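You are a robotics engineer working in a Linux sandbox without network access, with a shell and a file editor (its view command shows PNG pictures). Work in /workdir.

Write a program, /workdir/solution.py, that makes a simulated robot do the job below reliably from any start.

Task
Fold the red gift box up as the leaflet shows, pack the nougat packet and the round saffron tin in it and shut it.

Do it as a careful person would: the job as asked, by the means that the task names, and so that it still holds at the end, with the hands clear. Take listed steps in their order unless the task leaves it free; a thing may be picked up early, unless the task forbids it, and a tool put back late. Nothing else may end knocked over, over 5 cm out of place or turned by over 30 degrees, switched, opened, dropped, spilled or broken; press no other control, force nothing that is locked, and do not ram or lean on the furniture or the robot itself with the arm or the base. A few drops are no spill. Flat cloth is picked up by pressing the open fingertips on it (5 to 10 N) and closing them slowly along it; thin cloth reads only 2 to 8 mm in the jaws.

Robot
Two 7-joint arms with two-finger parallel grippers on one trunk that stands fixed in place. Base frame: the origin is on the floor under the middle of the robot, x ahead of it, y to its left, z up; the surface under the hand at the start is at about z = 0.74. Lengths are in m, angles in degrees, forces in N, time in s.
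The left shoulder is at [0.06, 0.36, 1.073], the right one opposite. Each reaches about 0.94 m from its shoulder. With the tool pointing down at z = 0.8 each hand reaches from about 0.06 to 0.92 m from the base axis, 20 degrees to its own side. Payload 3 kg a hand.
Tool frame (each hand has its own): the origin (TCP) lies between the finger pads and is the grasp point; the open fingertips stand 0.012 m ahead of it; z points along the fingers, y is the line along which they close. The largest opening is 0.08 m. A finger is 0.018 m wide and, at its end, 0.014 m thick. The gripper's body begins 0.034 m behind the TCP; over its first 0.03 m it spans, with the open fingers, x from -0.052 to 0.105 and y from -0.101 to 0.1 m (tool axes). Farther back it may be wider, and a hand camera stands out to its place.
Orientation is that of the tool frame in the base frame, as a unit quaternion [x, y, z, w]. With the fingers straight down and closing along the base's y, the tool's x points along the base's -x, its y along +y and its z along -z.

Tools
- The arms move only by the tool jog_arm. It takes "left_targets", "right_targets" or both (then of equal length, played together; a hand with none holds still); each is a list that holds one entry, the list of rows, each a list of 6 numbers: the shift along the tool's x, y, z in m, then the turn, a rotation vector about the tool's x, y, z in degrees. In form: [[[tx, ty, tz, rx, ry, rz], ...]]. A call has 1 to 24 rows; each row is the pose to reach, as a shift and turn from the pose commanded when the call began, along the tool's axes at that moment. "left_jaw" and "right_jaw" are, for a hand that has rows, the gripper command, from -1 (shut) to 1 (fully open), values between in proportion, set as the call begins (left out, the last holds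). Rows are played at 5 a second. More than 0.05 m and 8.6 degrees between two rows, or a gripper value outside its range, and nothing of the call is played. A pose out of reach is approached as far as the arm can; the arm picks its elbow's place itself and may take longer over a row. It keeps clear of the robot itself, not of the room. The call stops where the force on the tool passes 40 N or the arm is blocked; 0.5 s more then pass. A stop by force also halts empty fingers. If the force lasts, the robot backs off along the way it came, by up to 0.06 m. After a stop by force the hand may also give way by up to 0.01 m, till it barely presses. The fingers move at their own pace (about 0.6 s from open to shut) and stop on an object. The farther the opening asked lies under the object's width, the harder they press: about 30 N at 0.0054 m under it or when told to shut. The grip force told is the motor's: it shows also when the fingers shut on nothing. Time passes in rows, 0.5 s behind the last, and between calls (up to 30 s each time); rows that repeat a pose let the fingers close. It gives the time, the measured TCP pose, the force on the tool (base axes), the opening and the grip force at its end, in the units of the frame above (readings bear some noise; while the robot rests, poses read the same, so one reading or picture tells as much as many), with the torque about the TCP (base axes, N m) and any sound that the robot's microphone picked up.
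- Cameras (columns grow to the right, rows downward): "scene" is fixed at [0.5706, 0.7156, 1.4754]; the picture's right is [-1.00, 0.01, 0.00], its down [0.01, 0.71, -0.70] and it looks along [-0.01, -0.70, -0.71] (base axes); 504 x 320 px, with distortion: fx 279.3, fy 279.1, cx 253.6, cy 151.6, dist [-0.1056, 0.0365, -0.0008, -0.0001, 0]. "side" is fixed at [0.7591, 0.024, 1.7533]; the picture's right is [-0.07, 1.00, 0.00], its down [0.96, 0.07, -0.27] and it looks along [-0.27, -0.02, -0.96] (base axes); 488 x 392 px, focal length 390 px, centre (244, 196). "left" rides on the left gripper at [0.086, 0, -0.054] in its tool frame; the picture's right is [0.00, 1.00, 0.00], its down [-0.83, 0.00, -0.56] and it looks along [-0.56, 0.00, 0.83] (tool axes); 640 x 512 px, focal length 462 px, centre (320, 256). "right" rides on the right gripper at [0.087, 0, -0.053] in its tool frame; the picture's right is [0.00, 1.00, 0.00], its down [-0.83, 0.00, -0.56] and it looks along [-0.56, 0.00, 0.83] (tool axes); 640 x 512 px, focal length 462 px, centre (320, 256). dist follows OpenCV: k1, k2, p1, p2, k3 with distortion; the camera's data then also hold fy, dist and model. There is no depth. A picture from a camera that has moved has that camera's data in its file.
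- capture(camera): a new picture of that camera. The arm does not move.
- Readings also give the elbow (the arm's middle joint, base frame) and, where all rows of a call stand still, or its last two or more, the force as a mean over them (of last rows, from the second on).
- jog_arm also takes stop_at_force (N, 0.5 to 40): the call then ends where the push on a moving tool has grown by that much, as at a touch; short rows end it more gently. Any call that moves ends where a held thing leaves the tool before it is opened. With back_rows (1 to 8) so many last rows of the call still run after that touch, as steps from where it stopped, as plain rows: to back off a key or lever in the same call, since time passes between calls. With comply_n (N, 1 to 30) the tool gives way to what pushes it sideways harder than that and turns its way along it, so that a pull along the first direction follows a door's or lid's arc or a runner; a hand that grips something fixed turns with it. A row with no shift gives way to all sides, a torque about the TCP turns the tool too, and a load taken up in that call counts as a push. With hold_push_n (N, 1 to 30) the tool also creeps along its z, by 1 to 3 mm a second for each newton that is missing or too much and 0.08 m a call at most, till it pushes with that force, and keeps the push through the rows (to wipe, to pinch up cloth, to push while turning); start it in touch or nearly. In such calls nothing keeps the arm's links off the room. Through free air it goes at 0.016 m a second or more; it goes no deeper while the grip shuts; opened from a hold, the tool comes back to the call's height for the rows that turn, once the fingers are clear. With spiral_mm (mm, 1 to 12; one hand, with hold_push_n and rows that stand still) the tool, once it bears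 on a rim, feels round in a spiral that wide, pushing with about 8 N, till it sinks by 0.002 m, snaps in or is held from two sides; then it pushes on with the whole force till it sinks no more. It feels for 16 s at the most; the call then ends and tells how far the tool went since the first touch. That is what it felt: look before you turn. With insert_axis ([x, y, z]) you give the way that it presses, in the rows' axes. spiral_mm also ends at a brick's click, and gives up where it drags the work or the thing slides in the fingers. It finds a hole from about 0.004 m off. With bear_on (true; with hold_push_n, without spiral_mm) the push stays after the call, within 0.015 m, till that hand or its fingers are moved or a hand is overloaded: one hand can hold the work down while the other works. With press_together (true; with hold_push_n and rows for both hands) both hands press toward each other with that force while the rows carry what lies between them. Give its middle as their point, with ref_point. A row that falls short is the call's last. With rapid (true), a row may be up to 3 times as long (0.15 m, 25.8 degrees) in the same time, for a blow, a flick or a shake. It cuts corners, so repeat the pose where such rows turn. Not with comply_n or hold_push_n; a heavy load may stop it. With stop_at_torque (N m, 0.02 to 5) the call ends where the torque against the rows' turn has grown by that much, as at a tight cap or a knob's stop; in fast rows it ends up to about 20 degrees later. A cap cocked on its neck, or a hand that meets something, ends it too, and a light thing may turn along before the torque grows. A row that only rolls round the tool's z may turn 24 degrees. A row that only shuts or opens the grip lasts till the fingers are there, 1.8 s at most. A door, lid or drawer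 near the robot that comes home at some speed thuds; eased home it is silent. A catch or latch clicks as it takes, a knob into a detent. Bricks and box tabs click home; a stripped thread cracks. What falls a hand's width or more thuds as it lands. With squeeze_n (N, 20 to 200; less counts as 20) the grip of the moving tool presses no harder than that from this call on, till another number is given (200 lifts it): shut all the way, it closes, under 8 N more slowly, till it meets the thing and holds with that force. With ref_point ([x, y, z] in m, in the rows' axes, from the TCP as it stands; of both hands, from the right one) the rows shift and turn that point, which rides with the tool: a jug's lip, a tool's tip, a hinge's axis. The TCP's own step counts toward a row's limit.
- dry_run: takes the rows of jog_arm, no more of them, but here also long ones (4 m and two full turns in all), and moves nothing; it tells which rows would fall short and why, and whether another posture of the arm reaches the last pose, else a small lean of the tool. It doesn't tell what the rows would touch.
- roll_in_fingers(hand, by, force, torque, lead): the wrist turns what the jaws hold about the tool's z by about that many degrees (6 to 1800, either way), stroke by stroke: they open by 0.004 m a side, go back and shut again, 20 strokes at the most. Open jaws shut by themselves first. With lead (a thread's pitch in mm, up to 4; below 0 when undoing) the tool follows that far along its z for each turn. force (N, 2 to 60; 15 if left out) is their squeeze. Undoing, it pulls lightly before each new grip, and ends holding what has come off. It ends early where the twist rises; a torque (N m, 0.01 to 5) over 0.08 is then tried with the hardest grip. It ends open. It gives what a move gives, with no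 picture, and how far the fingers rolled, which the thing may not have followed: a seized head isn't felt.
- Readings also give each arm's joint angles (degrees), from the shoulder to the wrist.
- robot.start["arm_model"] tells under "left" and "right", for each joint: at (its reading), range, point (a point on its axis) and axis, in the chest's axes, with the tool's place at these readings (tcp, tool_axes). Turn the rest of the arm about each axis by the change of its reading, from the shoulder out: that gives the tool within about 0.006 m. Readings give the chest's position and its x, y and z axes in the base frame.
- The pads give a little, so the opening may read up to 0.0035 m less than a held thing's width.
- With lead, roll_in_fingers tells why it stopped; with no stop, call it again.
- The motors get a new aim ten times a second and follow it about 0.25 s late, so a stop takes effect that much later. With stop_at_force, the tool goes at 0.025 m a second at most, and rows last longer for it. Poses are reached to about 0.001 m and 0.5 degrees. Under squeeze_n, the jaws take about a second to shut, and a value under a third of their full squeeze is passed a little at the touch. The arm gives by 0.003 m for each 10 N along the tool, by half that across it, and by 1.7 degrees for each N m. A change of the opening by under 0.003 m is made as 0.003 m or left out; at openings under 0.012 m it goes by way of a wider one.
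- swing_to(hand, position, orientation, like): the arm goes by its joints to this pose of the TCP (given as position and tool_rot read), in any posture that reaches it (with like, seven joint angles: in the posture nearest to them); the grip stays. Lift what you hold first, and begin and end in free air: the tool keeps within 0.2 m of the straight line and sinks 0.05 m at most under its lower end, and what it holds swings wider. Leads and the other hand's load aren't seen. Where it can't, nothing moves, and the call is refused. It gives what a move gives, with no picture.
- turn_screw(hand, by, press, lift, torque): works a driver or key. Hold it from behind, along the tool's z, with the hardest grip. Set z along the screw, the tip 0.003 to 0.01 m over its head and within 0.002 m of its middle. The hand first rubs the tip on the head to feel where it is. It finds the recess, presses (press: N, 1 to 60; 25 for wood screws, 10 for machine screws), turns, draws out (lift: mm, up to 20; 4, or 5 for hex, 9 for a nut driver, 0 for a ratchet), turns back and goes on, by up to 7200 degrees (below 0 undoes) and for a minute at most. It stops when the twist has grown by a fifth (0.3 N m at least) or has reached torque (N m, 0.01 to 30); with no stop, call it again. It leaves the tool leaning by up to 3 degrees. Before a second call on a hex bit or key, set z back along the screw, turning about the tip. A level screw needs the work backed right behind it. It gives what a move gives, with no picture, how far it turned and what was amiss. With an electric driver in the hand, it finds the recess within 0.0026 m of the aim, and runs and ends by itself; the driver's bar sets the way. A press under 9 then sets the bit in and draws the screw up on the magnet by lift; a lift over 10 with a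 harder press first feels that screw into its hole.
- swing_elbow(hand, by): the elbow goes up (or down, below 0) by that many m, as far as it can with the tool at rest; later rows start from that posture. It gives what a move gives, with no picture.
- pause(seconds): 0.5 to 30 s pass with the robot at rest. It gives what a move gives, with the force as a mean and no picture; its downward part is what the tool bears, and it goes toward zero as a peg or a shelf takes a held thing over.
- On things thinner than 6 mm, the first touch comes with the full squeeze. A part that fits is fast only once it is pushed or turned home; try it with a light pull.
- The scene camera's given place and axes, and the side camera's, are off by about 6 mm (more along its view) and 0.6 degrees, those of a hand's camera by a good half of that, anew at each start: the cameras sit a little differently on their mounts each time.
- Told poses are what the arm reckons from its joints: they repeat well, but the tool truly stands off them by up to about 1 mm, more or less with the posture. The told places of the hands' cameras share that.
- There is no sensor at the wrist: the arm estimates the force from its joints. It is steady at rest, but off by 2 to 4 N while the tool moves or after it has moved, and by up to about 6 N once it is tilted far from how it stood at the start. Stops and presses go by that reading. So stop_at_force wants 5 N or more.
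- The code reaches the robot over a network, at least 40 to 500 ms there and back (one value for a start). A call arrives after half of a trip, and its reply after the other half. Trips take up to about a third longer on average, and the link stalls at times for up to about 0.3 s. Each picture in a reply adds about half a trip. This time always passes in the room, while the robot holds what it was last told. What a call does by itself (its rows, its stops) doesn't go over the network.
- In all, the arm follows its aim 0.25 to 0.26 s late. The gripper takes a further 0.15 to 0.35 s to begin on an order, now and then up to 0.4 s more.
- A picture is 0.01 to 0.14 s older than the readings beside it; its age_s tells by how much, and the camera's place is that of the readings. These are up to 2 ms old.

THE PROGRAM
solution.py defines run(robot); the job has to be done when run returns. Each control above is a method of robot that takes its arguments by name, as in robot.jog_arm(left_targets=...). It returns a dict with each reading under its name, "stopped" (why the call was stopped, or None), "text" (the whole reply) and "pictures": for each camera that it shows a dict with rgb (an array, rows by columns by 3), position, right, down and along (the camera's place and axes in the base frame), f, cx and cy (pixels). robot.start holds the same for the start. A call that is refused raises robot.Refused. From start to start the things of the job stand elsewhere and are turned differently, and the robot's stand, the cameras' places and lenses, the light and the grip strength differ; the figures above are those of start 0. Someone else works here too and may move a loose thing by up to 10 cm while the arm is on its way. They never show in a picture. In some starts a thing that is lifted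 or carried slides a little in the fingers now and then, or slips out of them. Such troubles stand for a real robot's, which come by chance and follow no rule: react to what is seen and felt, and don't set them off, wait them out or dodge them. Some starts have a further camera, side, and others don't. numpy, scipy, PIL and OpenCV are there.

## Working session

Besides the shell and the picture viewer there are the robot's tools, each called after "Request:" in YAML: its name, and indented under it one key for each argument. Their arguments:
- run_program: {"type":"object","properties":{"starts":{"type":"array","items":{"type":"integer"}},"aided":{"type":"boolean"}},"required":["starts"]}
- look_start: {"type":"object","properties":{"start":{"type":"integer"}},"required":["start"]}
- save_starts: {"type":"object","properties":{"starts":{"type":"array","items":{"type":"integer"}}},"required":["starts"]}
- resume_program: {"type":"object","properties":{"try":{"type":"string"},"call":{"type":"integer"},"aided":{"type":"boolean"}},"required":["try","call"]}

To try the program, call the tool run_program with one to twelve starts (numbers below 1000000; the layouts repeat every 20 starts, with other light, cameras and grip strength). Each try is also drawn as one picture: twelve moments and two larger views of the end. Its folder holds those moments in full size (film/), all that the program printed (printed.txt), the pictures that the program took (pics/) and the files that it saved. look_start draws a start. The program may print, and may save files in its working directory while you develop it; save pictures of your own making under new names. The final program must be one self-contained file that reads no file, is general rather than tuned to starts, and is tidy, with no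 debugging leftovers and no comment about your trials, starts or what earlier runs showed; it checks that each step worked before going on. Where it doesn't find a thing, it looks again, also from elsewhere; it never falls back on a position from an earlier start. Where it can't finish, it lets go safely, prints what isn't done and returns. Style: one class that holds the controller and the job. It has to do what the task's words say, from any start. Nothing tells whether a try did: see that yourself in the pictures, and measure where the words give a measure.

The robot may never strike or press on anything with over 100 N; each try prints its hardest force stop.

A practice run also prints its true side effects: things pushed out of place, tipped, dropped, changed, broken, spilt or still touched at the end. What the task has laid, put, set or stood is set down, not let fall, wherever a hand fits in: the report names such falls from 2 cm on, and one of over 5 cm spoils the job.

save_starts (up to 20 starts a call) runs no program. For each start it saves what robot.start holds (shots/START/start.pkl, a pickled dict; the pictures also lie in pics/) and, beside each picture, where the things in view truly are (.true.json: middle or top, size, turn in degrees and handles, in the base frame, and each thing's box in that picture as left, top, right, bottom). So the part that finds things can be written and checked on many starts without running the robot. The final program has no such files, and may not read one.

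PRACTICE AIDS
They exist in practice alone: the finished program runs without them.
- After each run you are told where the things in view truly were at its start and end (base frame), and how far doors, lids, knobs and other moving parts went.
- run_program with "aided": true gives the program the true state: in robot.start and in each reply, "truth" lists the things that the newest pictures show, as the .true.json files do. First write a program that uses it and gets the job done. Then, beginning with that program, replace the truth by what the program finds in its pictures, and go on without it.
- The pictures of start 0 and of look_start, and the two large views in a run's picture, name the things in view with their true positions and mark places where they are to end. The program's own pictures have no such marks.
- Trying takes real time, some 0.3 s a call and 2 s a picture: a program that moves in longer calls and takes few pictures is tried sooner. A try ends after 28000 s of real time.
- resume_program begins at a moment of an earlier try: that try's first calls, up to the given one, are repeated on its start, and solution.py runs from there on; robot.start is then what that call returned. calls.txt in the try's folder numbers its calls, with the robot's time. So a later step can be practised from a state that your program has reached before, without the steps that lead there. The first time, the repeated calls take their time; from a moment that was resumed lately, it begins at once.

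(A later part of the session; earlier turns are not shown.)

Request:
run_program:
  starts: [320,321,322,323,324,325,326,327,328,329,330,331]

```text
start 320: the program ran to its end; ended at 808 s after 470 calls; force stops 0; side effects: none; picture: runs/122_start320/film.png
truly, at the start (base frame, m): red gift box middle [0.552, 0.146, 0.741], turned -9.0 degrees; nougat packet middle [0.446, -0.228, 0.759], turned 36.0 degrees; red gift box inside top [0.552, 0.15, 0.742], turned -9.0 degrees; round saffron tin middle [0.508, -0.302, 0.758], turned 48.0 degrees; gift board middle [0.474, -0.263, 0.744], turned 40.0 degrees; red gift box right back ear middle [0.672, 0.214, 0.741], turned to 0.0 degrees (shut 90.0, open 0.0); red gift box right outer wall middle [0.667, 0.128, 0.741], turned to -0.0 degrees (shut 90.0, open 0.0); red gift box right wall top middle [0.7, 0.123, 0.741], turned to 0.0 degrees (shut 90.0, open 0.0); red gift box right lid wing middle [0.678, 0.302, 0.741], turned to 0.0 degrees (shut 90.0, open 0.0); red gift box back wall middle [0.565, 0.232, 0.741], turned to -0.0 degrees (shut 90.0, open 0.0); red gift box right inner wall middle [0.733, 0.118, 0.741], turned to 0.0 degrees (shut 90.0, open 0.0); red gift box lid middle [0.578, 0.317, 0.741], turned to 0.0 degrees (shut 90.0, open 0.0); red gift box right front ear middle [0.645, 0.045, 0.741], turned to -0.0 degrees (shut 90.0, open 0.0); gift box leaflet middle [0.892, 0.04, 0.873], turned -106.0 degrees; red gift box front wall middle [0.538, 0.06, 0.741], turned to 0.0 degrees (shut 90.0, open 0.0); red gift box tuck flap middle [0.591, 0.398, 0.741], turned to -0.0 degrees (shut 90.0, open 0.0)
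truly, at the end (base frame, m): red gift box middle [0.484, 0.213, 0.741], turned -92.0 degrees; nougat packet middle [0.49, 0.241, 0.752], turned 0.0 degrees; red gift box inside top [0.488, 0.213, 0.742], turned -92.0 degrees; round saffron tin middle [0.483, 0.183, 0.751], turned 61.0 degrees; red gift box left wall top middle [0.486, 0.297, 0.803], turned to 93.2 degrees (shut 90.0, open 0.0); red gift box right wall top middle [0.482, 0.13, 0.803], turned to 89.2 degrees (shut 90.0, open 0.0); red gift box left lid wing middle [0.486, 0.29, 0.778], turned to 92.1 degrees (shut 90.0, open 0.0); red gift box left outer wall middle [0.486, 0.299, 0.772], turned to 89.6 degrees (shut 90.0, open 0.0); red gift box left front ear middle [0.455, 0.298, 0.771], turned to 89.5 degrees (shut 90.0, open 0.0); red gift box left inner wall middle [0.486, 0.294, 0.772], turned to 86.1 degrees (shut 90.0, open 0.0); red gift box lid middle [0.484, 0.213, 0.801], turned to 91.1 degrees (shut 90.0, open 0.0); red gift box right front ear middle [0.45, 0.131, 0.771], turned to 89.5 degrees (shut 90.0, open 0.0); red gift box right lid wing middle [0.482, 0.137, 0.778], turned to 92.1 degrees (shut 90.0, open 0.0); red gift box left back ear middle [0.517, 0.296, 0.77], turned to 89.5 degrees (shut 90.0, open 0.0); red gift box right outer wall middle [0.482, 0.127, 0.772], turned to 89.6 degrees (shut 90.0, open 0.0); red gift box right inner wall middle [0.482, 0.133, 0.773], turned to 90.1 degrees (shut 90.0, open 0.0)
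truly, parts that move: red gift box right back ear turns from 90 (shut) to 0 (open) degrees: 0 at the start, -23.8 to 155.7 on the way, 89.5 at the end; red gift box right outer wall turns from 90 (shut) to 0 (open) degrees: -0 at the start, -4.4 to 90.5 on the way, 89.6 at the end; red gift box right wall top turns from 90 (shut) to 0 (open) degrees: 0 at the start, -0.4 to 90.2 on the way, 89.2 at the end; red gift box right lid wing turns from 90 (shut) to 0 (open) degrees: 0 at the start, 0 to 165.8 on the way, 92.1 at the end; red gift box back wall turns from 90 (shut) to 0 (open) degrees: -0 at the start, -0 to 150.5 on the way, 91 at the end; red gift box right inner wall turns from 90 (shut) to 0 (open) degrees: 0 at the start, 0 to 141.5 on the way, 90.1 at the end; red gift box lid turns from 90 (shut) to 0 (open) degrees: 0 at the start, -20.5 to 91.5 on the way, 91.1 at the end; red gift box right front ear turns from 90 (shut) to 0 (open) degrees: -0 at the start, -20.7 to 162.6 on the way, 89.5 at the end
Looking again: stopped in row 14 (right hand): the held thing left the tool; the commanded pose is now the measured one
The box is folded, packed and shut.

start 321: the program ran to its end; ended at 812 s after 487 calls; force stops 0; side effects: none; picture: runs/122_start321/film.png
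truly, at the start (base frame, m): red gift box middle [0.554, 0.267, 0.741], turned -104.0 degrees; nougat packet middle [0.62, -0.028, 0.759], turned 31.0 degrees; red gift box inside top [0.558, 0.266, 0.742], turned -104.0 degrees; round saffron tin middle [0.676, -0.107, 0.758], turned 43.0 degrees; red gift box left outer wall middle [0.583, 0.381, 0.741], turned to -0.0 degrees (shut 90.0, open 0.0); red gift box front wall middle [0.47, 0.289, 0.741], turned to 0.0 degrees (shut 90.0, open 0.0); red gift box left front ear middle [0.498, 0.393, 0.741], turned to -0.0 degrees (shut 90.0, open 0.0); red gift box left wall top middle [0.591, 0.413, 0.741], turned to 0.0 degrees (shut 90.0, open 0.0); gift board middle [0.646, -0.065, 0.744], turned 35.0 degrees; red gift box left back ear middle [0.663, 0.351, 0.741], turned to 0.0 degrees (shut 90.0, open 0.0); red gift box back wall middle [0.638, 0.246, 0.741], turned to -0.0 degrees (shut 90.0, open 0.0); red gift box left inner wall middle [0.599, 0.445, 0.741], turned to 0.0 degrees (shut 90.0, open 0.0); red gift box right outer wall middle [0.525, 0.154, 0.741], turned to -0.0 degrees (shut 90.0, open 0.0); red gift box right front ear middle [0.444, 0.184, 0.741], turned to -0.0 degrees (shut 90.0, open 0.0); red gift box right back ear middle [0.61, 0.141, 0.741], turned to 0.0 degrees (shut 90.0, open 0.0); red gift box lid middle [0.721, 0.224, 0.741], turned to 0.0 degrees (shut 90.0, open 0.0)
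truly, at the end (base frame, m): red gift box middle [0.483, 0.218, 0.741], turned -91.0 degrees; nougat packet middle [0.487, 0.247, 0.752], turned -3.0 degrees; red gift box inside top [0.487, 0.218, 0.742], turned -91.0 degrees; round saffron tin middle [0.482, 0.188, 0.751], turned 42.0 degrees; red gift box left wall top middle [0.485, 0.302, 0.803], turned to 94.5 degrees (shut 90.0, open 0.0); red gift box right wall top middle [0.481, 0.134, 0.803], turned to 91.5 degrees (shut 90.0, open 0.0); red gift box left lid wing middle [0.485, 0.294, 0.778], turned to 93.2 degrees (shut 90.0, open 0.0); red gift box left outer wall middle [0.485, 0.304, 0.772], turned to 89.6 degrees (shut 90.0, open 0.0); red gift box left front ear middle [0.454, 0.302, 0.771], turned to 89.5 degrees (shut 90.0, open 0.0); red gift box left inner wall middle [0.485, 0.299, 0.772], turned to 84.8 degrees (shut 90.0, open 0.0); red gift box lid middle [0.484, 0.218, 0.801], turned to 91.4 degrees (shut 90.0, open 0.0); red gift box right front ear middle [0.45, 0.135, 0.771], turned to 89.5 degrees (shut 90.0, open 0.0); red gift box left back ear middle [0.516, 0.301, 0.77], turned to 89.5 degrees (shut 90.0, open 0.0); red gift box right lid wing middle [0.482, 0.14, 0.778], turned to 89.5 degrees (shut 90.0, open 0.0); red gift box right outer wall middle [0.481, 0.132, 0.772], turned to 89.6 degrees (shut 90.0, open 0.0); red gift box right inner wall middle [0.481, 0.137, 0.772], turned to 87.8 degrees (shut 90.0, open 0.0)
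truly, parts that move: red gift box left outer wall turns from 90 (shut) to 0 (open) degrees: -0 at the start, -0.6 to 90.5 on the way, 89.6 at the end; red gift box front wall turns from 90 (shut) to 0 (open) degrees: 0 at the start, 0 to 146.7 on the way, 89.4 at the end; red gift box left front ear turns from 90 (shut) to 0 (open) degrees: -0 at the start, -20.8 to 168 on the way, 89.5 at the end; red gift box left wall top turns from 90 (shut) to 0 (open) degrees: 0 at the start, -0.4 to 95.6 on the way, 94.5 at the end; red gift box left back ear turns from 90 (shut) to 0 (open) degrees: 0 at the start, -22.1 to 154.8 on the way, 89.5 at the end; red gift box back wall turns from 90 (shut) to 0 (open) degrees: -0 at the start, -0 to 149.8 on the way, 90.7 at the end; red gift box left inner wall turns from 90 (shut) to 0 (open) degrees: 0 at the start, 0 to 141.6 on the way, 84.8 at the end; red gift box right outer wall turns from 90 (shut) to 0 (open) degrees: -0 at the start, -0.1 to 90.5 on the way, 89.6 at the end
The box is folded, packed and shut.

start 322: the program ran to its end; ended at 1044 s after 595 calls; force stops 4, the hardest at 40 N; side effects: none; picture: runs/122_start322/film.png
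truly, at the start (base frame, m): red gift box middle [0.48, 0.201, 0.741], turned 26.0 degrees; nougat packet middle [0.524, -0.049, 0.759], turned -94.0 degrees; red gift box inside top [0.478, 0.204, 0.742], turned 26.0 degrees; round saffron tin middle [0.427, -0.049, 0.758], turned -82.0 degrees; gift board middle [0.479, -0.049, 0.744], turned -90.0 degrees; red gift box left front ear middle [0.419, 0.077, 0.741], turned to -0.0 degrees (shut 90.0, open 0.0); red gift box front wall middle [0.517, 0.123, 0.741], turned to 0.0 degrees (shut 90.0, open 0.0); red gift box right lid wing middle [0.495, 0.401, 0.741], turned to 0.0 degrees (shut 90.0, open 0.0); red gift box lid middle [0.405, 0.357, 0.741], turned to 0.0 degrees (shut 90.0, open 0.0); red gift box back wall middle [0.442, 0.279, 0.741], turned to -0.0 degrees (shut 90.0, open 0.0); red gift box right back ear middle [0.54, 0.325, 0.741], turned to 0.0 degrees (shut 90.0, open 0.0); red gift box tuck flap middle [0.369, 0.431, 0.741], turned to -0.0 degrees (shut 90.0, open 0.0); red gift box right front ear middle [0.614, 0.171, 0.741], turned to -0.0 degrees (shut 90.0, open 0.0); red gift box left lid wing middle [0.314, 0.314, 0.741], turned to 0.0 degrees (shut 90.0, open 0.0); red gift box left outer wall middle [0.374, 0.15, 0.741], turned to -0.0 degrees (shut 90.0, open 0.0); red gift box right outer wall middle [0.585, 0.251, 0.741], turned to -0.0 degrees (shut 90.0, open 0.0)
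truly, at the end (base frame, m): red gift box middle [0.489, 0.212, 0.741], turned -90.0 degrees; nougat packet middle [0.495, -0.039, 0.759], turned -96.0 degrees; red gift box inside top [0.493, 0.212, 0.742], turned -90.0 degrees; round saffron tin middle [0.404, -0.044, 0.758], turned -83.0 degrees; red gift box left lid wing middle [0.543, 0.312, 0.859], turned to 1.0 degrees (shut 90.0, open 0.0); red gift box tuck flap middle [0.538, 0.212, 0.94], turned to 2.1 degrees (shut 90.0, open 0.0); red gift box right lid wing middle [0.543, 0.111, 0.859], turned to 0.2 degrees (shut 90.0, open 0.0); red gift box left wall top middle [0.489, 0.295, 0.803], turned to 89.1 degrees (shut 90.0, open 0.0); red gift box left front ear middle [0.458, 0.295, 0.77], turned to 89.6 degrees (shut 90.0, open 0.0); red gift box left outer wall middle [0.489, 0.298, 0.772], turned to 89.6 degrees (shut 90.0, open 0.0); red gift box left inner wall middle [0.489, 0.292, 0.773], turned to 90.2 degrees (shut 90.0, open 0.0); gift board middle [0.479, -0.049, 0.744], turned -90.0 degrees; red gift box lid middle [0.543, 0.212, 0.858], turned to 3.5 degrees (shut 90.0, open 0.0); red gift box left back ear middle [0.521, 0.295, 0.771], turned to 89.5 degrees (shut 90.0, open 0.0); red gift box right wall top middle [0.489, 0.128, 0.803], turned to 89.9 degrees (shut 90.0, open 0.0); red gift box front wall middle [0.433, 0.211, 0.772], turned to 90.2 degrees (shut 90.0, open 0.0)
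truly, parts that move: red gift box left front ear turns from 90 (shut) to 0 (open) degrees: -0 at the start, -11 to 167.5 on the way, 89.6 at the end; red gift box front wall turns from 90 (shut) to 0 (open) degrees: 0 at the start, 0 to 143.3 on the way, 90.2 at the end; red gift box right lid wing turns from 90 (shut) to 0 (open) degrees: 0 at the start, 0 to 0.3 on the way, 0.2 at the end; red gift box lid turns from 90 (shut) to 0 (open) degrees: 0 at the start, 0 to 9.2 on the way, 3.5 at the end; red gift box back wall turns from 90 (shut) to 0 (open) degrees: -0 at the start, -0 to 149.9 on the way, 89.4 at the end; red gift box right back ear turns from 90 (shut) to 0 (open) degrees: 0 at the start, -22.3 to 154.6 on the way, 89.5 at the end; red gift box tuck flap turns from 90 (shut) to 0 (open) degrees: -0 at the start, -36.2 to 89.1 on the way, 2.1 at the end; red gift box right front ear turns from 90 (shut) to 0 (open) degrees: -0 at the start, -11 to 160.7 on the way, 89.5 at the end
Looking again: the nougat packet is no longer where it was
Looking again: the nougat packet is no longer where it was
Looking again: the nougat packet is no longer where it was
Looking again: the nougat packet is no longer where it was
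Looking again: the nougat packet is no longer where it was
Looking again: the nougat packet is no longer where it was
Looking again: the nougat packet is no longer where it was
Looking again: the nougat packet is no longer where it was
Looking again: the nougat packet is no longer where it was
Stopped: the nougat packet does not get into the box. Not done: pack the nougat packet; pack the saffron tin; fold the wings of the lid; shut the lid.

start 323: the program ran to its end; ended at 962 s after 500 calls; force stops 0; side effects: none; picture: runs/122_start323/film.png
truly, at the start (base frame, m): red gift box middle [0.462, 0.219, 0.741], turned -78.0 degrees; nougat packet middle [0.469, -0.075, 0.76], turned -51.0 degrees; red gift box inside top [0.466, 0.22, 0.742], turned -78.0 degrees; round saffron tin middle [0.398, -0.141, 0.759], turned -39.0 degrees; red gift box left outer wall middle [0.438, 0.333, 0.741], turned to 0.0 degrees (shut 90.0, open 0.0); red gift box left wall top middle [0.431, 0.366, 0.741], turned to -0.0 degrees (shut 90.0, open 0.0); red gift box left back ear middle [0.523, 0.342, 0.741], turned to -0.0 degrees (shut 90.0, open 0.0); red gift box left inner wall middle [0.424, 0.398, 0.741], turned to -0.0 degrees (shut 90.0, open 0.0); red gift box left front ear middle [0.356, 0.307, 0.741], turned to 0.0 degrees (shut 90.0, open 0.0); red gift box back wall middle [0.547, 0.237, 0.741], turned to -0.1 degrees (shut 90.0, open 0.0); red gift box front wall middle [0.378, 0.201, 0.741], turned to 0.0 degrees (shut 90.0, open 0.0); red gift box left lid wing middle [0.611, 0.354, 0.741], turned to -0.0 degrees (shut 90.0, open 0.0); red gift box lid middle [0.631, 0.255, 0.741], turned to 0.1 degrees (shut 90.0, open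 0.0); red gift box right outer wall middle [0.487, 0.104, 0.741], turned to 0.1 degrees (shut 90.0, open 0.0); red gift box right back ear middle [0.568, 0.131, 0.741], turned to -0.0 degrees (shut 90.0, open 0.0); red gift box right front ear middle [0.401, 0.095, 0.741], turned to 0.0 degrees (shut 90.0, open 0.0)
truly, at the end (base frame, m): red gift box middle [0.486, 0.21, 0.741], turned -91.0 degrees; nougat packet middle [0.49, 0.242, 0.752], turned -1.0 degrees; red gift box inside top [0.49, 0.21, 0.742], turned -91.0 degrees; round saffron tin middle [0.484, 0.182, 0.751], turned -43.0 degrees; red gift box left wall top middle [0.488, 0.294, 0.803], turned to 89.3 degrees (shut 90.0, open 0.0); red gift box right wall top middle [0.485, 0.126, 0.803], turned to 88.7 degrees (shut 90.0, open 0.0); red gift box left lid wing middle [0.488, 0.287, 0.778], turned to 91.7 degrees (shut 90.0, open 0.0); red gift box left front ear middle [0.456, 0.294, 0.771], turned to 89.7 degrees (shut 90.0, open 0.0); red gift box left outer wall middle [0.488, 0.296, 0.772], turned to 89.6 degrees (shut 90.0, open 0.0); red gift box left inner wall middle [0.488, 0.291, 0.773], turned to 90.0 degrees (shut 90.0, open 0.0); red gift box lid middle [0.487, 0.21, 0.801], turned to 91.5 degrees (shut 90.0, open 0.0); red gift box right front ear middle [0.453, 0.127, 0.771], turned to 89.5 degrees (shut 90.0, open 0.0); red gift box right lid wing middle [0.485, 0.133, 0.778], turned to 92.1 degrees (shut 90.0, open 0.0); red gift box left back ear middle [0.519, 0.293, 0.77], turned to 89.5 degrees (shut 90.0, open 0.0); red gift box right outer wall middle [0.485, 0.124, 0.772], turned to 89.6 degrees (shut 90.0, open 0.0); red gift box right inner wall middle [0.485, 0.129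, 0.773], turned to 90.6 degrees (shut 90.0, open 0.0)
truly, parts that move: red gift box left outer wall turns from 90 (shut) to 0 (open) degrees: 0 at the start, -0.7 to 90.5 on the way, 89.6 at the end; red gift box left wall top turns from 90 (shut) to 0 (open) degrees: -0 at the start, -0.4 to 90.3 on the way, 89.3 at the end; red gift box left back ear turns from 90 (shut) to 0 (open) degrees: -0 at the start, -23.5 to 153.3 on the way, 89.5 at the end; red gift box left inner wall turns from 90 (shut) to 0 (open) degrees: -0 at the start, -0 to 141.2 on the way, 90 at the end; red gift box left front ear turns from 90 (shut) to 0 (open) degrees: 0 at the start, -18.2 to 167.5 on the way, 89.7 at the end; red gift box back wall turns from 90 (shut) to 0 (open) degrees: -0.1 at the start, -0.2 to 150.3 on the way, 90.7 at the end; red gift box front wall turns from 90 (shut) to 0 (open) degrees: 0 at the start, 0 to 145.8 on the way, 89.4 at the end; red gift box left lid wing turns from 90 (shut) to 0 (open) degrees: -0 at the start, -0 to 159.2 on the way, 91.7 at the end
The box is folded, packed and shut.

start 324: the program ran to its end; ended at 914 s after 463 calls; force stops 1, the hardest at 40 N; side effects: none; picture: runs/122_start324/film.png
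truly, at the start (base frame, m): red gift box middle [0.469, 0.129, 0.741], turned -33.0 degrees; nougat packet middle [0.623, -0.387, 0.759], turned -169.0 degrees; red gift box inside top [0.471, 0.132, 0.742], turned -33.0 degrees; round saffron tin middle [0.598, -0.293, 0.758], turned -157.0 degrees; red gift box right back ear middle [0.606, 0.142, 0.741], turned to 0.0 degrees (shut 90.0, open 0.0); red gift box right lid wing middle [0.648, 0.22, 0.741], turned to 0.0 degrees (shut 90.0, open 0.0); red gift box back wall middle [0.516, 0.202, 0.741], turned to -0.0 degrees (shut 90.0, open 0.0); red gift box lid middle [0.563, 0.274, 0.741], turned to 0.0 degrees (shut 90.0, open 0.0); red gift box right outer wall middle [0.568, 0.065, 0.741], turned to -0.0 degrees (shut 90.0, open 0.0); red gift box right wall top middle [0.595, 0.047, 0.741], turned to 0.0 degrees (shut 90.0, open 0.0); red gift box right inner wall middle [0.623, 0.029, 0.741], turned to 0.0 degrees (shut 90.0, open 0.0); red gift box tuck flap middle [0.608, 0.343, 0.741], turned to -0.0 degrees (shut 90.0, open 0.0); red gift box left lid wing middle [0.479, 0.329, 0.741], turned to 0.0 degrees (shut 90.0, open 0.0); red gift box left back ear middle [0.425, 0.259, 0.741], turned to 0.0 degrees (shut 90.0, open 0.0); gift board middle [0.611, -0.343, 0.744], turned -165.0 degrees; red gift box right front ear middle [0.514, -0.002, 0.741], turned to -0.0 degrees (shut 90.0, open 0.0)
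truly, at the end (base frame, m): red gift box middle [0.483, 0.214, 0.741], turned -90.0 degrees; nougat packet middle [0.487, 0.246, 0.752], turned 180.0 degrees; red gift box inside top [0.487, 0.214, 0.742], turned -90.0 degrees; round saffron tin middle [0.48, 0.186, 0.751], turned -157.0 degrees; red gift box left wall top middle [0.484, 0.298, 0.803], turned to 89.5 degrees (shut 90.0, open 0.0); red gift box right wall top middle [0.483, 0.131, 0.803], turned to 90.4 degrees (shut 90.0, open 0.0); red gift box left lid wing middle [0.484, 0.29, 0.778], turned to 93.7 degrees (shut 90.0, open 0.0); red gift box left outer wall middle [0.484, 0.3, 0.772], turned to 89.6 degrees (shut 90.0, open 0.0); red gift box left inner wall middle [0.484, 0.295, 0.773], turned to 89.9 degrees (shut 90.0, open 0.0); red gift box left front ear middle [0.452, 0.298, 0.771], turned to 89.5 degrees (shut 90.0, open 0.0); red gift box lid middle [0.483, 0.214, 0.801], turned to 91.2 degrees (shut 90.0, open 0.0); red gift box right front ear middle [0.451, 0.131, 0.771], turned to 89.5 degrees (shut 90.0, open 0.0); red gift box right lid wing middle [0.482, 0.139, 0.778], turned to 94.3 degrees (shut 90.0, open 0.0); red gift box left back ear middle [0.515, 0.298, 0.77], turned to 89.5 degrees (shut 90.0, open 0.0); red gift box right outer wall middle [0.483, 0.128, 0.772], turned to 89.6 degrees (shut 90.0, open 0.0); red gift box right inner wall middle [0.483, 0.133, 0.773], turned to 89.0 degrees (shut 90.0, open 0.0)
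truly, parts that move: red gift box right back ear turns from 90 (shut) to 0 (open) degrees: 0 at the start, -23.1 to 156.4 on the way, 89.5 at the end; red gift box right lid wing turns from 90 (shut) to 0 (open) degrees: 0 at the start, 0 to 162.2 on the way, 94.3 at the end; red gift box back wall turns from 90 (shut) to 0 (open) degrees: -0 at the start, -0 to 150.2 on the way, 91 at the end; red gift box lid turns from 90 (shut) to 0 (open) degrees: 0 at the start, -19.6 to 91.5 on the way, 91.2 at the end; red gift box right outer wall turns from 90 (shut) to 0 (open) degrees: -0 at the start, -1.1 to 90.5 on the way, 89.6 at the end; red gift box right wall top turns from 90 (shut) to 0 (open) degrees: 0 at the start, -0.4 to 91.4 on the way, 90.4 at the end; red gift box right inner wall turns from 90 (shut) to 0 (open) degrees: 0 at the start, 0 to 141.4 on the way, 89 at the end; red gift box tuck flap turns from 90 (shut) to 0 (open) degrees: -0 at the start, -34.7 to 124.1 on the way, 88.4 at the end
The box is folded, packed and shut.

start 325: the program ran to its end; ended at 841 s after 500 calls; force stops 2, the hardest at 40 N; side effects: none; picture: runs/122_start325/film.png
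truly, at the start (base frame, m): red gift box middle [0.458, 0.129, 0.741], turned -120.0 degrees; nougat packet middle [0.508, -0.336, 0.759], turned 123.0 degrees; red gift box inside top [0.461, 0.127, 0.742], turned -120.0 degrees; round saffron tin middle [0.586, -0.278, 0.758], turned 135.0 degrees; red gift box left outer wall middle [0.516, 0.23, 0.741], turned to -0.0 degrees (shut 90.0, open 0.0); red gift box left wall top middle [0.533, 0.259, 0.741], turned to 0.0 degrees (shut 90.0, open 0.0); red gift box left inner wall middle [0.549, 0.287, 0.741], turned to 0.0 degrees (shut 90.0, open 0.0); red gift box left back ear middle [0.586, 0.18, 0.741], turned to 0.0 degrees (shut 90.0, open 0.0); red gift box left front ear middle [0.438, 0.265, 0.741], turned to -0.0 degrees (shut 90.0, open 0.0); red gift box back wall middle [0.533, 0.085, 0.741], turned to -0.0 degrees (shut 90.0, open 0.0); red gift box front wall middle [0.383, 0.172, 0.741], turned to 0.0 degrees (shut 90.0, open 0.0); red gift box left lid wing middle [0.659, 0.129, 0.741], turned to 0.0 degrees (shut 90.0, open 0.0); gift board middle [0.544, -0.309, 0.744], turned 127.0 degrees; red gift box lid middle [0.608, 0.042, 0.741], turned to -0.0 degrees (shut 90.0, open 0.0); red gift box right outer wall middle [0.4, 0.027, 0.741], turned to -0.0 degrees (shut 90.0, open 0.0); red gift box right back ear middle [0.478, -0.008, 0.741], turned to 0.0 degrees (shut 90.0, open 0.0)
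truly, at the end (base frame, m): red gift box middle [0.48, 0.214, 0.741], turned -93.0 degrees; nougat packet middle [0.487, 0.249, 0.752], turned 177.0 degrees; red gift box inside top [0.484, 0.214, 0.742], turned -93.0 degrees; round saffron tin middle [0.476, 0.187, 0.751], turned 131.0 degrees; red gift box left wall top middle [0.485, 0.298, 0.803], turned to 96.1 degrees (shut 90.0, open 0.0); red gift box right wall top middle [0.475, 0.13, 0.803], turned to 88.5 degrees (shut 90.0, open 0.0); red gift box left lid wing middle [0.485, 0.291, 0.778], turned to 90.8 degrees (shut 90.0, open 0.0); red gift box left front ear middle [0.454, 0.299, 0.771], turned to 89.5 degrees (shut 90.0, open 0.0); red gift box left outer wall middle [0.486, 0.3, 0.772], turned to 89.6 degrees (shut 90.0, open 0.0); red gift box lid middle [0.481, 0.214, 0.801], turned to 91.4 degrees (shut 90.0, open 0.0); red gift box left inner wall middle [0.485, 0.295, 0.772], turned to 83.2 degrees (shut 90.0, open 0.0); red gift box right front ear middle [0.444, 0.132, 0.771], turned to 89.5 degrees (shut 90.0, open 0.0); red gift box left back ear middle [0.516, 0.296, 0.77], turned to 89.5 degrees (shut 90.0, open 0.0); red gift box right lid wing middle [0.476, 0.137, 0.778], turned to 90.5 degrees (shut 90.0, open 0.0); red gift box right outer wall middle [0.475, 0.128, 0.772], turned to 89.6 degrees (shut 90.0, open 0.0); red gift box right inner wall middle [0.476, 0.133, 0.773], turned to 90.8 degrees (shut 90.0, open 0.0)
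truly, parts that move: red gift box left outer wall turns from 90 (shut) to 0 (open) degrees: -0 at the start, -0.6 to 90.5 on the way, 89.6 at the end; red gift box left wall top turns from 90 (shut) to 0 (open) degrees: 0 at the start, -0.4 to 96.8 on the way, 96.1 at the end; red gift box left inner wall turns from 90 (shut) to 0 (open) degrees: 0 at the start, 0 to 125.7 on the way, 83.2 at the end; red gift box left back ear turns from 90 (shut) to 0 (open) degrees: 0 at the start, -26.6 to 154 on the way, 89.5 at the end; red gift box left front ear turns from 90 (shut) to 0 (open) degrees: -0 at the start, -4.6 to 167.9 on the way, 89.5 at the end; red gift box back wall turns from 90 (shut) to 0 (open) degrees: -0 at the start, -0.1 to 151.4 on the way, 90.8 at the end; red gift box front wall turns from 90 (shut) to 0 (open) degrees: 0 at the start, 0 to 139.9 on the way, 89.4 at the end; red gift box left lid wing turns from 90 (shut) to 0 (open) degrees: 0 at the start, 0 to 161.3 on the way, 90.8 at the end
The box is folded, packed and shut.

start 326: the program ran to its end; ended at 855 s after 486 calls; force stops 0; side effects: none; picture: runs/122_start326/film.png
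truly, at the start (base frame, m): red gift box middle [0.495, 0.1, 0.741], turned -81.0 degrees; nougat packet middle [0.489, -0.337, 0.759], turned -150.0 degrees; red gift box inside top [0.499, 0.101, 0.742], turned -81.0 degrees; round saffron tin middle [0.435, -0.257, 0.758], turned -138.0 degrees; gift board middle [0.464, -0.3, 0.744], turned -146.0 degrees; red gift box lid middle [0.665, 0.128, 0.741], turned to -0.0 degrees (shut 90.0, open 0.0); red gift box back wall middle [0.581, 0.114, 0.741], turned to -0.0 degrees (shut 90.0, open 0.0); red gift box left lid wing middle [0.65, 0.228, 0.741], turned to 0.0 degrees (shut 90.0, open 0.0); red gift box tuck flap middle [0.747, 0.142, 0.741], turned to -0.0 degrees (shut 90.0, open 0.0); red gift box right lid wing middle [0.683, 0.029, 0.741], turned to 0.0 degrees (shut 90.0, open 0.0); red gift box left back ear middle [0.561, 0.221, 0.741], turned to 0.0 degrees (shut 90.0, open 0.0); red gift box right back ear middle [0.597, 0.007, 0.741], turned to 0.0 degrees (shut 90.0, open 0.0); red gift box right inner wall middle [0.525, -0.081, 0.741], turned to 0.0 degrees (shut 90.0, open 0.0); red gift box left outer wall middle [0.476, 0.215, 0.741], turned to -0.0 degrees (shut 90.0, open 0.0); gift box leaflet middle [0.913, 0.098, 0.873], turned -77.0 degrees; red gift box right outer wall middle [0.514, -0.015, 0.741], turned to -0.0 degrees (shut 90.0, open 0.0)
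truly, at the end (base frame, m): red gift box middle [0.482, 0.216, 0.741], turned -90.0 degrees; nougat packet middle [0.488, 0.246, 0.752], turned -180.0 degrees; red gift box inside top [0.486, 0.216, 0.742], turned -90.0 degrees; round saffron tin middle [0.483, 0.185, 0.751], turned -138.0 degrees; red gift box left wall top middle [0.482, 0.299, 0.803], turned to 92.6 degrees (shut 90.0, open 0.0); red gift box right wall top middle [0.482, 0.132, 0.803], turned to 89.4 degrees (shut 90.0, open 0.0); red gift box left lid wing middle [0.482, 0.292, 0.778], turned to 92.2 degrees (shut 90.0, open 0.0); red gift box left outer wall middle [0.482, 0.302, 0.772], turned to 89.6 degrees (shut 90.0, open 0.0); red gift box left inner wall middle [0.482, 0.297, 0.772], turned to 86.7 degrees (shut 90.0, open 0.0); red gift box left front ear middle [0.45, 0.299, 0.771], turned to 89.5 degrees (shut 90.0, open 0.0); red gift box lid middle [0.482, 0.216, 0.801], turned to 91.2 degrees (shut 90.0, open 0.0); red gift box right front ear middle [0.45, 0.132, 0.771], turned to 89.5 degrees (shut 90.0, open 0.0); red gift box left back ear middle [0.513, 0.299, 0.77], turned to 89.5 degrees (shut 90.0, open 0.0); red gift box right lid wing middle [0.481, 0.138, 0.778], turned to 89.7 degrees (shut 90.0, open 0.0); red gift box right outer wall middle [0.482, 0.13, 0.772], turned to 89.6 degrees (shut 90.0, open 0.0); red gift box right inner wall middle [0.482, 0.135, 0.773], turned to 90.0 degrees (shut 90.0, open 0.0)
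truly, parts that move: red gift box lid turns from 90 (shut) to 0 (open) degrees: -0 at the start, -21.2 to 91.5 on the way, 91.2 at the end; red gift box back wall turns from 90 (shut) to 0 (open) degrees: -0 at the start, -0 to 150.8 on the way, 90.9 at the end; red gift box left lid wing turns from 90 (shut) to 0 (open) degrees: 0 at the start, 0 to 160.5 on the way, 92.2 at the end; red gift box tuck flap turns from 90 (shut) to 0 (open) degrees: -0 at the start, -36.3 to 123.3 on the way, 88.4 at the end; red gift box right lid wing turns from 90 (shut) to 0 (open) degrees: 0 at the start, 0 to 158.8 on the way, 89.7 at the end; red gift box left back ear turns from 90 (shut) to 0 (open) degrees: 0 at the start, -25 to 155.2 on the way, 89.5 at the end; red gift box right back ear turns from 90 (shut) to 0 (open) degrees: 0 at the start, -25 to 155.7 on the way, 89.5 at the end; red gift box right inner wall turns from 90 (shut) to 0 (open) degrees: 0 at the start, 0 to 141.2 on the way, 90 at the end
The box is folded, packed and shut.

start 327: the program ran to its end; ended at 932 s after 528 calls; force stops 2, the hardest at 40 N; side effects: none; picture: runs/122_start327/film.png
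truly, at the start (base frame, m): red gift box middle [0.511, 0.16, 0.741], turned -30.0 degrees; nougat packet middle [0.658, -0.121, 0.759], turned -120.0 degrees; red gift box inside top [0.513, 0.163, 0.742], turned -30.0 degrees; round saffron tin middle [0.571, -0.079, 0.758], turned -108.0 degrees; red gift box back wall middle [0.555, 0.235, 0.741], turned to -0.0 degrees (shut 90.0, open 0.0); red gift box left back ear middle [0.46, 0.288, 0.741], turned to 0.0 degrees (shut 90.0, open 0.0); red gift box lid middle [0.597, 0.31, 0.741], turned to 0.0 degrees (shut 90.0, open 0.0); red gift box left outer wall middle [0.41, 0.218, 0.741], turned to -0.0 degrees (shut 90.0, open 0.0); red gift box left lid wing middle [0.511, 0.361, 0.741], turned to 0.0 degrees (shut 90.0, open 0.0); red gift box right back ear middle [0.647, 0.18, 0.741], turned to 0.0 degrees (shut 90.0, open 0.0); red gift box left wall top middle [0.381, 0.235, 0.741], turned to -0.0 degrees (shut 90.0, open 0.0); gift board middle [0.618, -0.102, 0.744], turned -116.0 degrees; red gift box right lid wing middle [0.685, 0.26, 0.741], turned to 0.0 degrees (shut 90.0, open 0.0); red gift box right outer wall middle [0.612, 0.101, 0.741], turned to -0.0 degrees (shut 90.0, open 0.0); red gift box front wall middle [0.468, 0.085, 0.741], turned to 0.0 degrees (shut 90.0, open 0.0); red gift box left inner wall middle [0.352, 0.251, 0.741], turned to -0.0 degrees (shut 90.0, open 0.0)
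truly, at the end (base frame, m): red gift box middle [0.483, 0.213, 0.741], turned -91.0 degrees; nougat packet middle [0.487, 0.245, 0.752], turned 180.0 degrees; red gift box inside top [0.487, 0.213, 0.742], turned -91.0 degrees; round saffron tin middle [0.482, 0.184, 0.751], turned -102.0 degrees; red gift box left wall top middle [0.484, 0.297, 0.803], turned to 96.0 degrees (shut 90.0, open 0.0); red gift box right wall top middle [0.481, 0.129, 0.803], turned to 93.7 degrees (shut 90.0, open 0.0); red gift box left lid wing middle [0.484, 0.29, 0.778], turned to 90.8 degrees (shut 90.0, open 0.0); red gift box left outer wall middle [0.485, 0.299, 0.772], turned to 89.6 degrees (shut 90.0, open 0.0); red gift box left front ear middle [0.453, 0.297, 0.771], turned to 89.5 degrees (shut 90.0, open 0.0); red gift box left inner wall middle [0.484, 0.294, 0.772], turned to 83.4 degrees (shut 90.0, open 0.0); red gift box lid middle [0.483, 0.213, 0.801], turned to 91.3 degrees (shut 90.0, open 0.0); red gift box right front ear middle [0.449, 0.13, 0.771], turned to 89.5 degrees (shut 90.0, open 0.0); red gift box left back ear middle [0.515, 0.296, 0.77], turned to 89.5 degrees (shut 90.0, open 0.0); red gift box right lid wing middle [0.481, 0.137, 0.778], turned to 92.4 degrees (shut 90.0, open 0.0); red gift box right outer wall middle [0.481, 0.127, 0.772], turned to 89.6 degrees (shut 90.0, open 0.0); red gift box right inner wall middle [0.481, 0.132, 0.772], turned to 85.6 degrees (shut 90.0, open 0.0)
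truly, parts that move: red gift box back wall turns from 90 (shut) to 0 (open) degrees: -0 at the start, -0 to 150.6 on the way, 90.9 at the end; red gift box left back ear turns from 90 (shut) to 0 (open) degrees: 0 at the start, -24.4 to 157.4 on the way, 89.5 at the end; red gift box lid turns from 90 (shut) to 0 (open) degrees: 0 at the start, -25.4 to 91.5 on the way, 91.3 at the end; red gift box left outer wall turns from 90 (shut) to 0 (open) degrees: -0 at the start, -0.5 to 90.5 on the way, 89.6 at the end; red gift box left lid wing turns from 90 (shut) to 0 (open) degrees: 0 at the start, 0 to 158.4 on the way, 90.8 at the end; red gift box right back ear turns from 90 (shut) to 0 (open) degrees: 0 at the start, -24.4 to 156.7 on the way, 89.5 at the end; red gift box left wall top turns from 90 (shut) to 0 (open) degrees: -0 at the start, -0.4 to 96.9 on the way, 96 at the end; red gift box right lid wing turns from 90 (shut) to 0 (open) degrees: 0 at the start, 0 to 160.8 on the way, 92.4 at the end
Looking again: the saffron tin is no longer where it was
Looking again: stopped in row 2 (right hand): the held thing left the tool; the commanded pose is now the measured one
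The box is folded, packed and shut.

start 328: the program ran to its end; ended at 904 s after 508 calls; force stops 1, the hardest at 40 N; side effects: none; picture: runs/122_start328/film.png
truly, at the start (base frame, m): red gift box middle [0.465, 0.233, 0.741], turned -112.0 degrees; nougat packet middle [0.464, -0.085, 0.759], turned 62.0 degrees; red gift box inside top [0.469, 0.231, 0.742], turned -112.0 degrees; round saffron tin middle [0.552, -0.125, 0.758], turned 74.0 degrees; gift board middle [0.505, -0.103, 0.744], turned 66.0 degrees; red gift box left front ear middle [0.426, 0.365, 0.741], turned to -0.0 degrees (shut 90.0, open 0.0); red gift box left outer wall middle [0.509, 0.341, 0.741], turned to -0.0 degrees (shut 90.0, open 0.0); red gift box left wall top middle [0.521, 0.372, 0.741], turned to 0.0 degrees (shut 90.0, open 0.0); red gift box left inner wall middle [0.533, 0.402, 0.741], turned to 0.0 degrees (shut 90.0, open 0.0); red gift box front wall middle [0.385, 0.265, 0.741], turned to 0.0 degrees (shut 90.0, open 0.0); red gift box left back ear middle [0.585, 0.301, 0.741], turned to 0.0 degrees (shut 90.0, open 0.0); red gift box right lid wing middle [0.589, 0.074, 0.741], turned to 0.0 degrees (shut 90.0, open 0.0); red gift box back wall middle [0.546, 0.2, 0.741], turned to -0.0 degrees (shut 90.0, open 0.0); red gift box right front ear middle [0.345, 0.164, 0.741], turned to -0.0 degrees (shut 90.0, open 0.0); red gift box tuck flap middle [0.702, 0.137, 0.741], turned to -0.0 degrees (shut 90.0, open 0.0); red gift box left lid wing middle [0.664, 0.261, 0.741], turned to 0.0 degrees (shut 90.0, open 0.0)
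truly, at the end (base frame, m): red gift box middle [0.479, 0.215, 0.741], turned -92.0 degrees; nougat packet middle [0.486, 0.244, 0.752], turned -1.0 degrees; red gift box inside top [0.483, 0.215, 0.742], turned -92.0 degrees; round saffron tin middle [0.476, 0.187, 0.751], turned 71.0 degrees; red gift box left wall top middle [0.482, 0.299, 0.803], turned to 90.1 degrees (shut 90.0, open 0.0); red gift box right wall top middle [0.476, 0.132, 0.803], turned to 93.4 degrees (shut 90.0, open 0.0); red gift box left lid wing middle [0.482, 0.291, 0.778], turned to 93.7 degrees (shut 90.0, open 0.0); red gift box left outer wall middle [0.482, 0.301, 0.772], turned to 89.6 degrees (shut 90.0, open 0.0); red gift box left inner wall middle [0.482, 0.296, 0.773], turned to 89.2 degrees (shut 90.0, open 0.0); red gift box left front ear middle [0.451, 0.3, 0.771], turned to 89.6 degrees (shut 90.0, open 0.0); red gift box lid middle [0.479, 0.215, 0.801], turned to 91.2 degrees (shut 90.0, open 0.0); red gift box right front ear middle [0.445, 0.133, 0.771], turned to 89.5 degrees (shut 90.0, open 0.0); red gift box left back ear middle [0.513, 0.298, 0.77], turned to 89.5 degrees (shut 90.0, open 0.0); red gift box right lid wing middle [0.476, 0.139, 0.778], turned to 94.2 degrees (shut 90.0, open 0.0); red gift box right outer wall middle [0.476, 0.129, 0.772], turned to 89.6 degrees (shut 90.0, open 0.0); red gift box right inner wall middle [0.476, 0.134, 0.772], turned to 86.0 degrees (shut 90.0, open 0.0)
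truly, parts that move: red gift box left front ear turns from 90 (shut) to 0 (open) degrees: -0 at the start, -22.5 to 167.1 on the way, 89.6 at the end; red gift box left outer wall turns from 90 (shut) to 0 (open) degrees: -0 at the start, -0.5 to 90.5 on the way, 89.6 at the end; red gift box left wall top turns from 90 (shut) to 0 (open) degrees: 0 at the start, -0.4 to 90.3 on the way, 90.1 at the end; red gift box left inner wall turns from 90 (shut) to 0 (open) degrees: 0 at the start, 0 to 141.8 on the way, 89.2 at the end; red gift box front wall turns from 90 (shut) to 0 (open) degrees: 0 at the start, 0 to 147.3 on the way, 89.4 at the end; red gift box left back ear turns from 90 (shut) to 0 (open) degrees: 0 at the start, -22.1 to 156 on the way, 89.5 at the end; red gift box right lid wing turns from 90 (shut) to 0 (open) degrees: 0 at the start, 0 to 163.1 on the way, 94.2 at the end; red gift box back wall turns from 90 (shut) to 0 (open) degrees: -0 at the start, -0 to 149.8 on the way, 90.9 at the end
The box is folded, packed and shut.

start 329: the program ran to its end; ended at 811 s after 483 calls; force stops 0; side effects: none; picture: runs/122_start329/film.png
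truly, at the start (base frame, m): red gift box middle [0.415, 0.266, 0.741], turned -109.0 degrees; nougat packet middle [0.477, -0.16, 0.759], turned -114.0 degrees; red gift box inside top [0.418, 0.264, 0.742], turned -109.0 degrees; round saffron tin middle [0.386, -0.127, 0.758], turned -102.0 degrees; red gift box left wall top middle [0.464, 0.408, 0.741], turned to 0.0 degrees (shut 90.0, open 0.0); red gift box left outer wall middle [0.453, 0.376, 0.741], turned to -0.0 degrees (shut 90.0, open 0.0); red gift box left inner wall middle [0.475, 0.439, 0.741], turned to 0.0 degrees (shut 90.0, open 0.0); red gift box left front ear middle [0.369, 0.396, 0.741], turned to -0.0 degrees (shut 90.0, open 0.0); red gift box left back ear middle [0.531, 0.34, 0.741], turned to 0.0 degrees (shut 90.0, open 0.0); red gift box front wall middle [0.333, 0.294, 0.741], turned to 0.0 degrees (shut 90.0, open 0.0); red gift box back wall middle [0.497, 0.237, 0.741], turned to -0.0 degrees (shut 90.0, open 0.0); gift board middle [0.435, -0.145, 0.744], turned -110.0 degrees; red gift box left lid wing middle [0.612, 0.304, 0.741], turned to 0.0 degrees (shut 90.0, open 0.0); red gift box right inner wall middle [0.355, 0.093, 0.741], turned to 0.0 degrees (shut 90.0, open 0.0); red gift box right wall top middle [0.365, 0.124, 0.741], turned to 0.0 degrees (shut 90.0, open 0.0); red gift box lid middle [0.578, 0.209, 0.741], turned to -0.0 degrees (shut 90.0, open 0.0)
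truly, at the end (base frame, m): red gift box middle [0.478, 0.212, 0.741], turned -91.0 degrees; nougat packet middle [0.487, 0.247, 0.752], turned 177.0 degrees; red gift box inside top [0.482, 0.212, 0.742], turned -91.0 degrees; round saffron tin middle [0.477, 0.179, 0.751], turned -101.0 degrees; red gift box left wall top middle [0.48, 0.296, 0.803], turned to 93.1 degrees (shut 90.0, open 0.0); red gift box right wall top middle [0.477, 0.128, 0.803], turned to 89.8 degrees (shut 90.0, open 0.0); red gift box left lid wing middle [0.48, 0.289, 0.778], turned to 91.7 degrees (shut 90.0, open 0.0); red gift box left outer wall middle [0.48, 0.298, 0.772], turned to 89.6 degrees (shut 90.0, open 0.0); red gift box left inner wall middle [0.48, 0.293, 0.772], turned to 86.3 degrees (shut 90.0, open 0.0); red gift box lid middle [0.479, 0.212, 0.801], turned to 91.3 degrees (shut 90.0, open 0.0); red gift box left front ear middle [0.448, 0.296, 0.771], turned to 89.5 degrees (shut 90.0, open 0.0); red gift box right front ear middle [0.445, 0.129, 0.771], turned to 89.5 degrees (shut 90.0, open 0.0); red gift box left back ear middle [0.511, 0.295, 0.77], turned to 89.5 degrees (shut 90.0, open 0.0); red gift box right lid wing middle [0.477, 0.136, 0.778], turned to 93.2 degrees (shut 90.0, open 0.0); red gift box right outer wall middle [0.477, 0.126, 0.772], turned to 89.6 degrees (shut 90.0, open 0.0); red gift box right inner wall middle [0.477, 0.131, 0.773], turned to 89.5 degrees (shut 90.0, open 0.0)
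truly, parts that move: red gift box left wall top turns from 90 (shut) to 0 (open) degrees: 0 at the start, -0.4 to 93.7 on the way, 93.1 at the end; red gift box left outer wall turns from 90 (shut) to 0 (open) degrees: -0 at the start, -0.5 to 90.5 on the way, 89.6 at the end; red gift box left inner wall turns from 90 (shut) to 0 (open) degrees: 0 at the start, 0 to 141.3 on the way, 86.3 at the end; red gift box left front ear turns from 90 (shut) to 0 (open) degrees: -0 at the start, -22.6 to 164.3 on the way, 89.5 at the end; red gift box left back ear turns from 90 (shut) to 0 (open) degrees: 0 at the start, -22.4 to 154.7 on the way, 89.5 at the end; red gift box front wall turns from 90 (shut) to 0 (open) degrees: 0 at the start, 0 to 147.3 on the way, 89.4 at the end; red gift box back wall turns from 90 (shut) to 0 (open) degrees: -0 at the start, -0 to 149.9 on the way, 90.9 at the end; red gift box left lid wing turns from 90 (shut) to 0 (open) degrees: 0 at the start, 0 to 158.7 on the way, 91.7 at the end
The box is folded, packed and shut.

start 330: the program ran to its end; ended at 787 s after 451 calls; force stops 1, the hardest at 40 N; side effects: none; picture: runs/122_start330/film.png
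truly, at the start (base frame, m): red gift box middle [0.566, 0.224, 0.741], turned -49.0 degrees; nougat packet middle [0.608, -0.235, 0.759], turned -154.0 degrees; red gift box inside top [0.569, 0.227, 0.742], turned -49.0 degrees; round saffron tin middle [0.558, -0.151, 0.758], turned -142.0 degrees; red gift box left wall top middle [0.468, 0.338, 0.741], turned to 0.0 degrees (shut 90.0, open 0.0); red gift box left outer wall middle [0.49, 0.313, 0.741], turned to -0.0 degrees (shut 90.0, open 0.0); red gift box left inner wall middle [0.446, 0.363, 0.741], turned to 0.0 degrees (shut 90.0, open 0.0); gift board middle [0.585, -0.196, 0.744], turned -150.0 degrees; red gift box left front ear middle [0.431, 0.25, 0.741], turned to -0.0 degrees (shut 90.0, open 0.0); red gift box left back ear middle [0.56, 0.362, 0.741], turned to 0.0 degrees (shut 90.0, open 0.0); red gift box front wall middle [0.501, 0.167, 0.741], turned to 0.0 degrees (shut 90.0, open 0.0); red gift box back wall middle [0.632, 0.281, 0.741], turned to -0.0 degrees (shut 90.0, open 0.0); red gift box left lid wing middle [0.632, 0.414, 0.741], turned to 0.0 degrees (shut 90.0, open 0.0); red gift box right front ear middle [0.573, 0.087, 0.741], turned to -0.0 degrees (shut 90.0, open 0.0); red gift box lid middle [0.697, 0.337, 0.741], turned to 0.0 degrees (shut 90.0, open 0.0); red gift box right inner wall middle [0.686, 0.086, 0.741], turned to 0.0 degrees (shut 90.0, open 0.0)
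truly, at the end (base frame, m): red gift box middle [0.477, 0.21, 0.741], turned -90.0 degrees; nougat packet middle [0.483, 0.243, 0.752], turned 179.0 degrees; red gift box inside top [0.481, 0.21, 0.742], turned -90.0 degrees; round saffron tin middle [0.476, 0.182, 0.751], turned -145.0 degrees; red gift box left wall top middle [0.477, 0.294, 0.803], turned to 88.2 degrees (shut 90.0, open 0.0); red gift box right wall top middle [0.476, 0.127, 0.803], turned to 94.4 degrees (shut 90.0, open 0.0); red gift box left lid wing middle [0.477, 0.286, 0.778], turned to 93.4 degrees (shut 90.0, open 0.0); red gift box left outer wall middle [0.477, 0.296, 0.772], turned to 89.6 degrees (shut 90.0, open 0.0); red gift box left inner wall middle [0.477, 0.291, 0.773], turned to 91.1 degrees (shut 90.0, open 0.0); red gift box left front ear middle [0.446, 0.294, 0.771], turned to 89.6 degrees (shut 90.0, open 0.0); red gift box lid middle [0.477, 0.21, 0.801], turned to 91.3 degrees (shut 90.0, open 0.0); red gift box right front ear middle [0.445, 0.127, 0.771], turned to 89.5 degrees (shut 90.0, open 0.0); red gift box left back ear middle [0.508, 0.294, 0.77], turned to 89.5 degrees (shut 90.0, open 0.0); red gift box right lid wing middle [0.476, 0.134, 0.778], turned to 93.2 degrees (shut 90.0, open 0.0); red gift box right outer wall middle [0.476, 0.124, 0.772], turned to 89.6 degrees (shut 90.0, open 0.0); red gift box right inner wall middle [0.476, 0.129, 0.772], turned to 84.9 degrees (shut 90.0, open 0.0)
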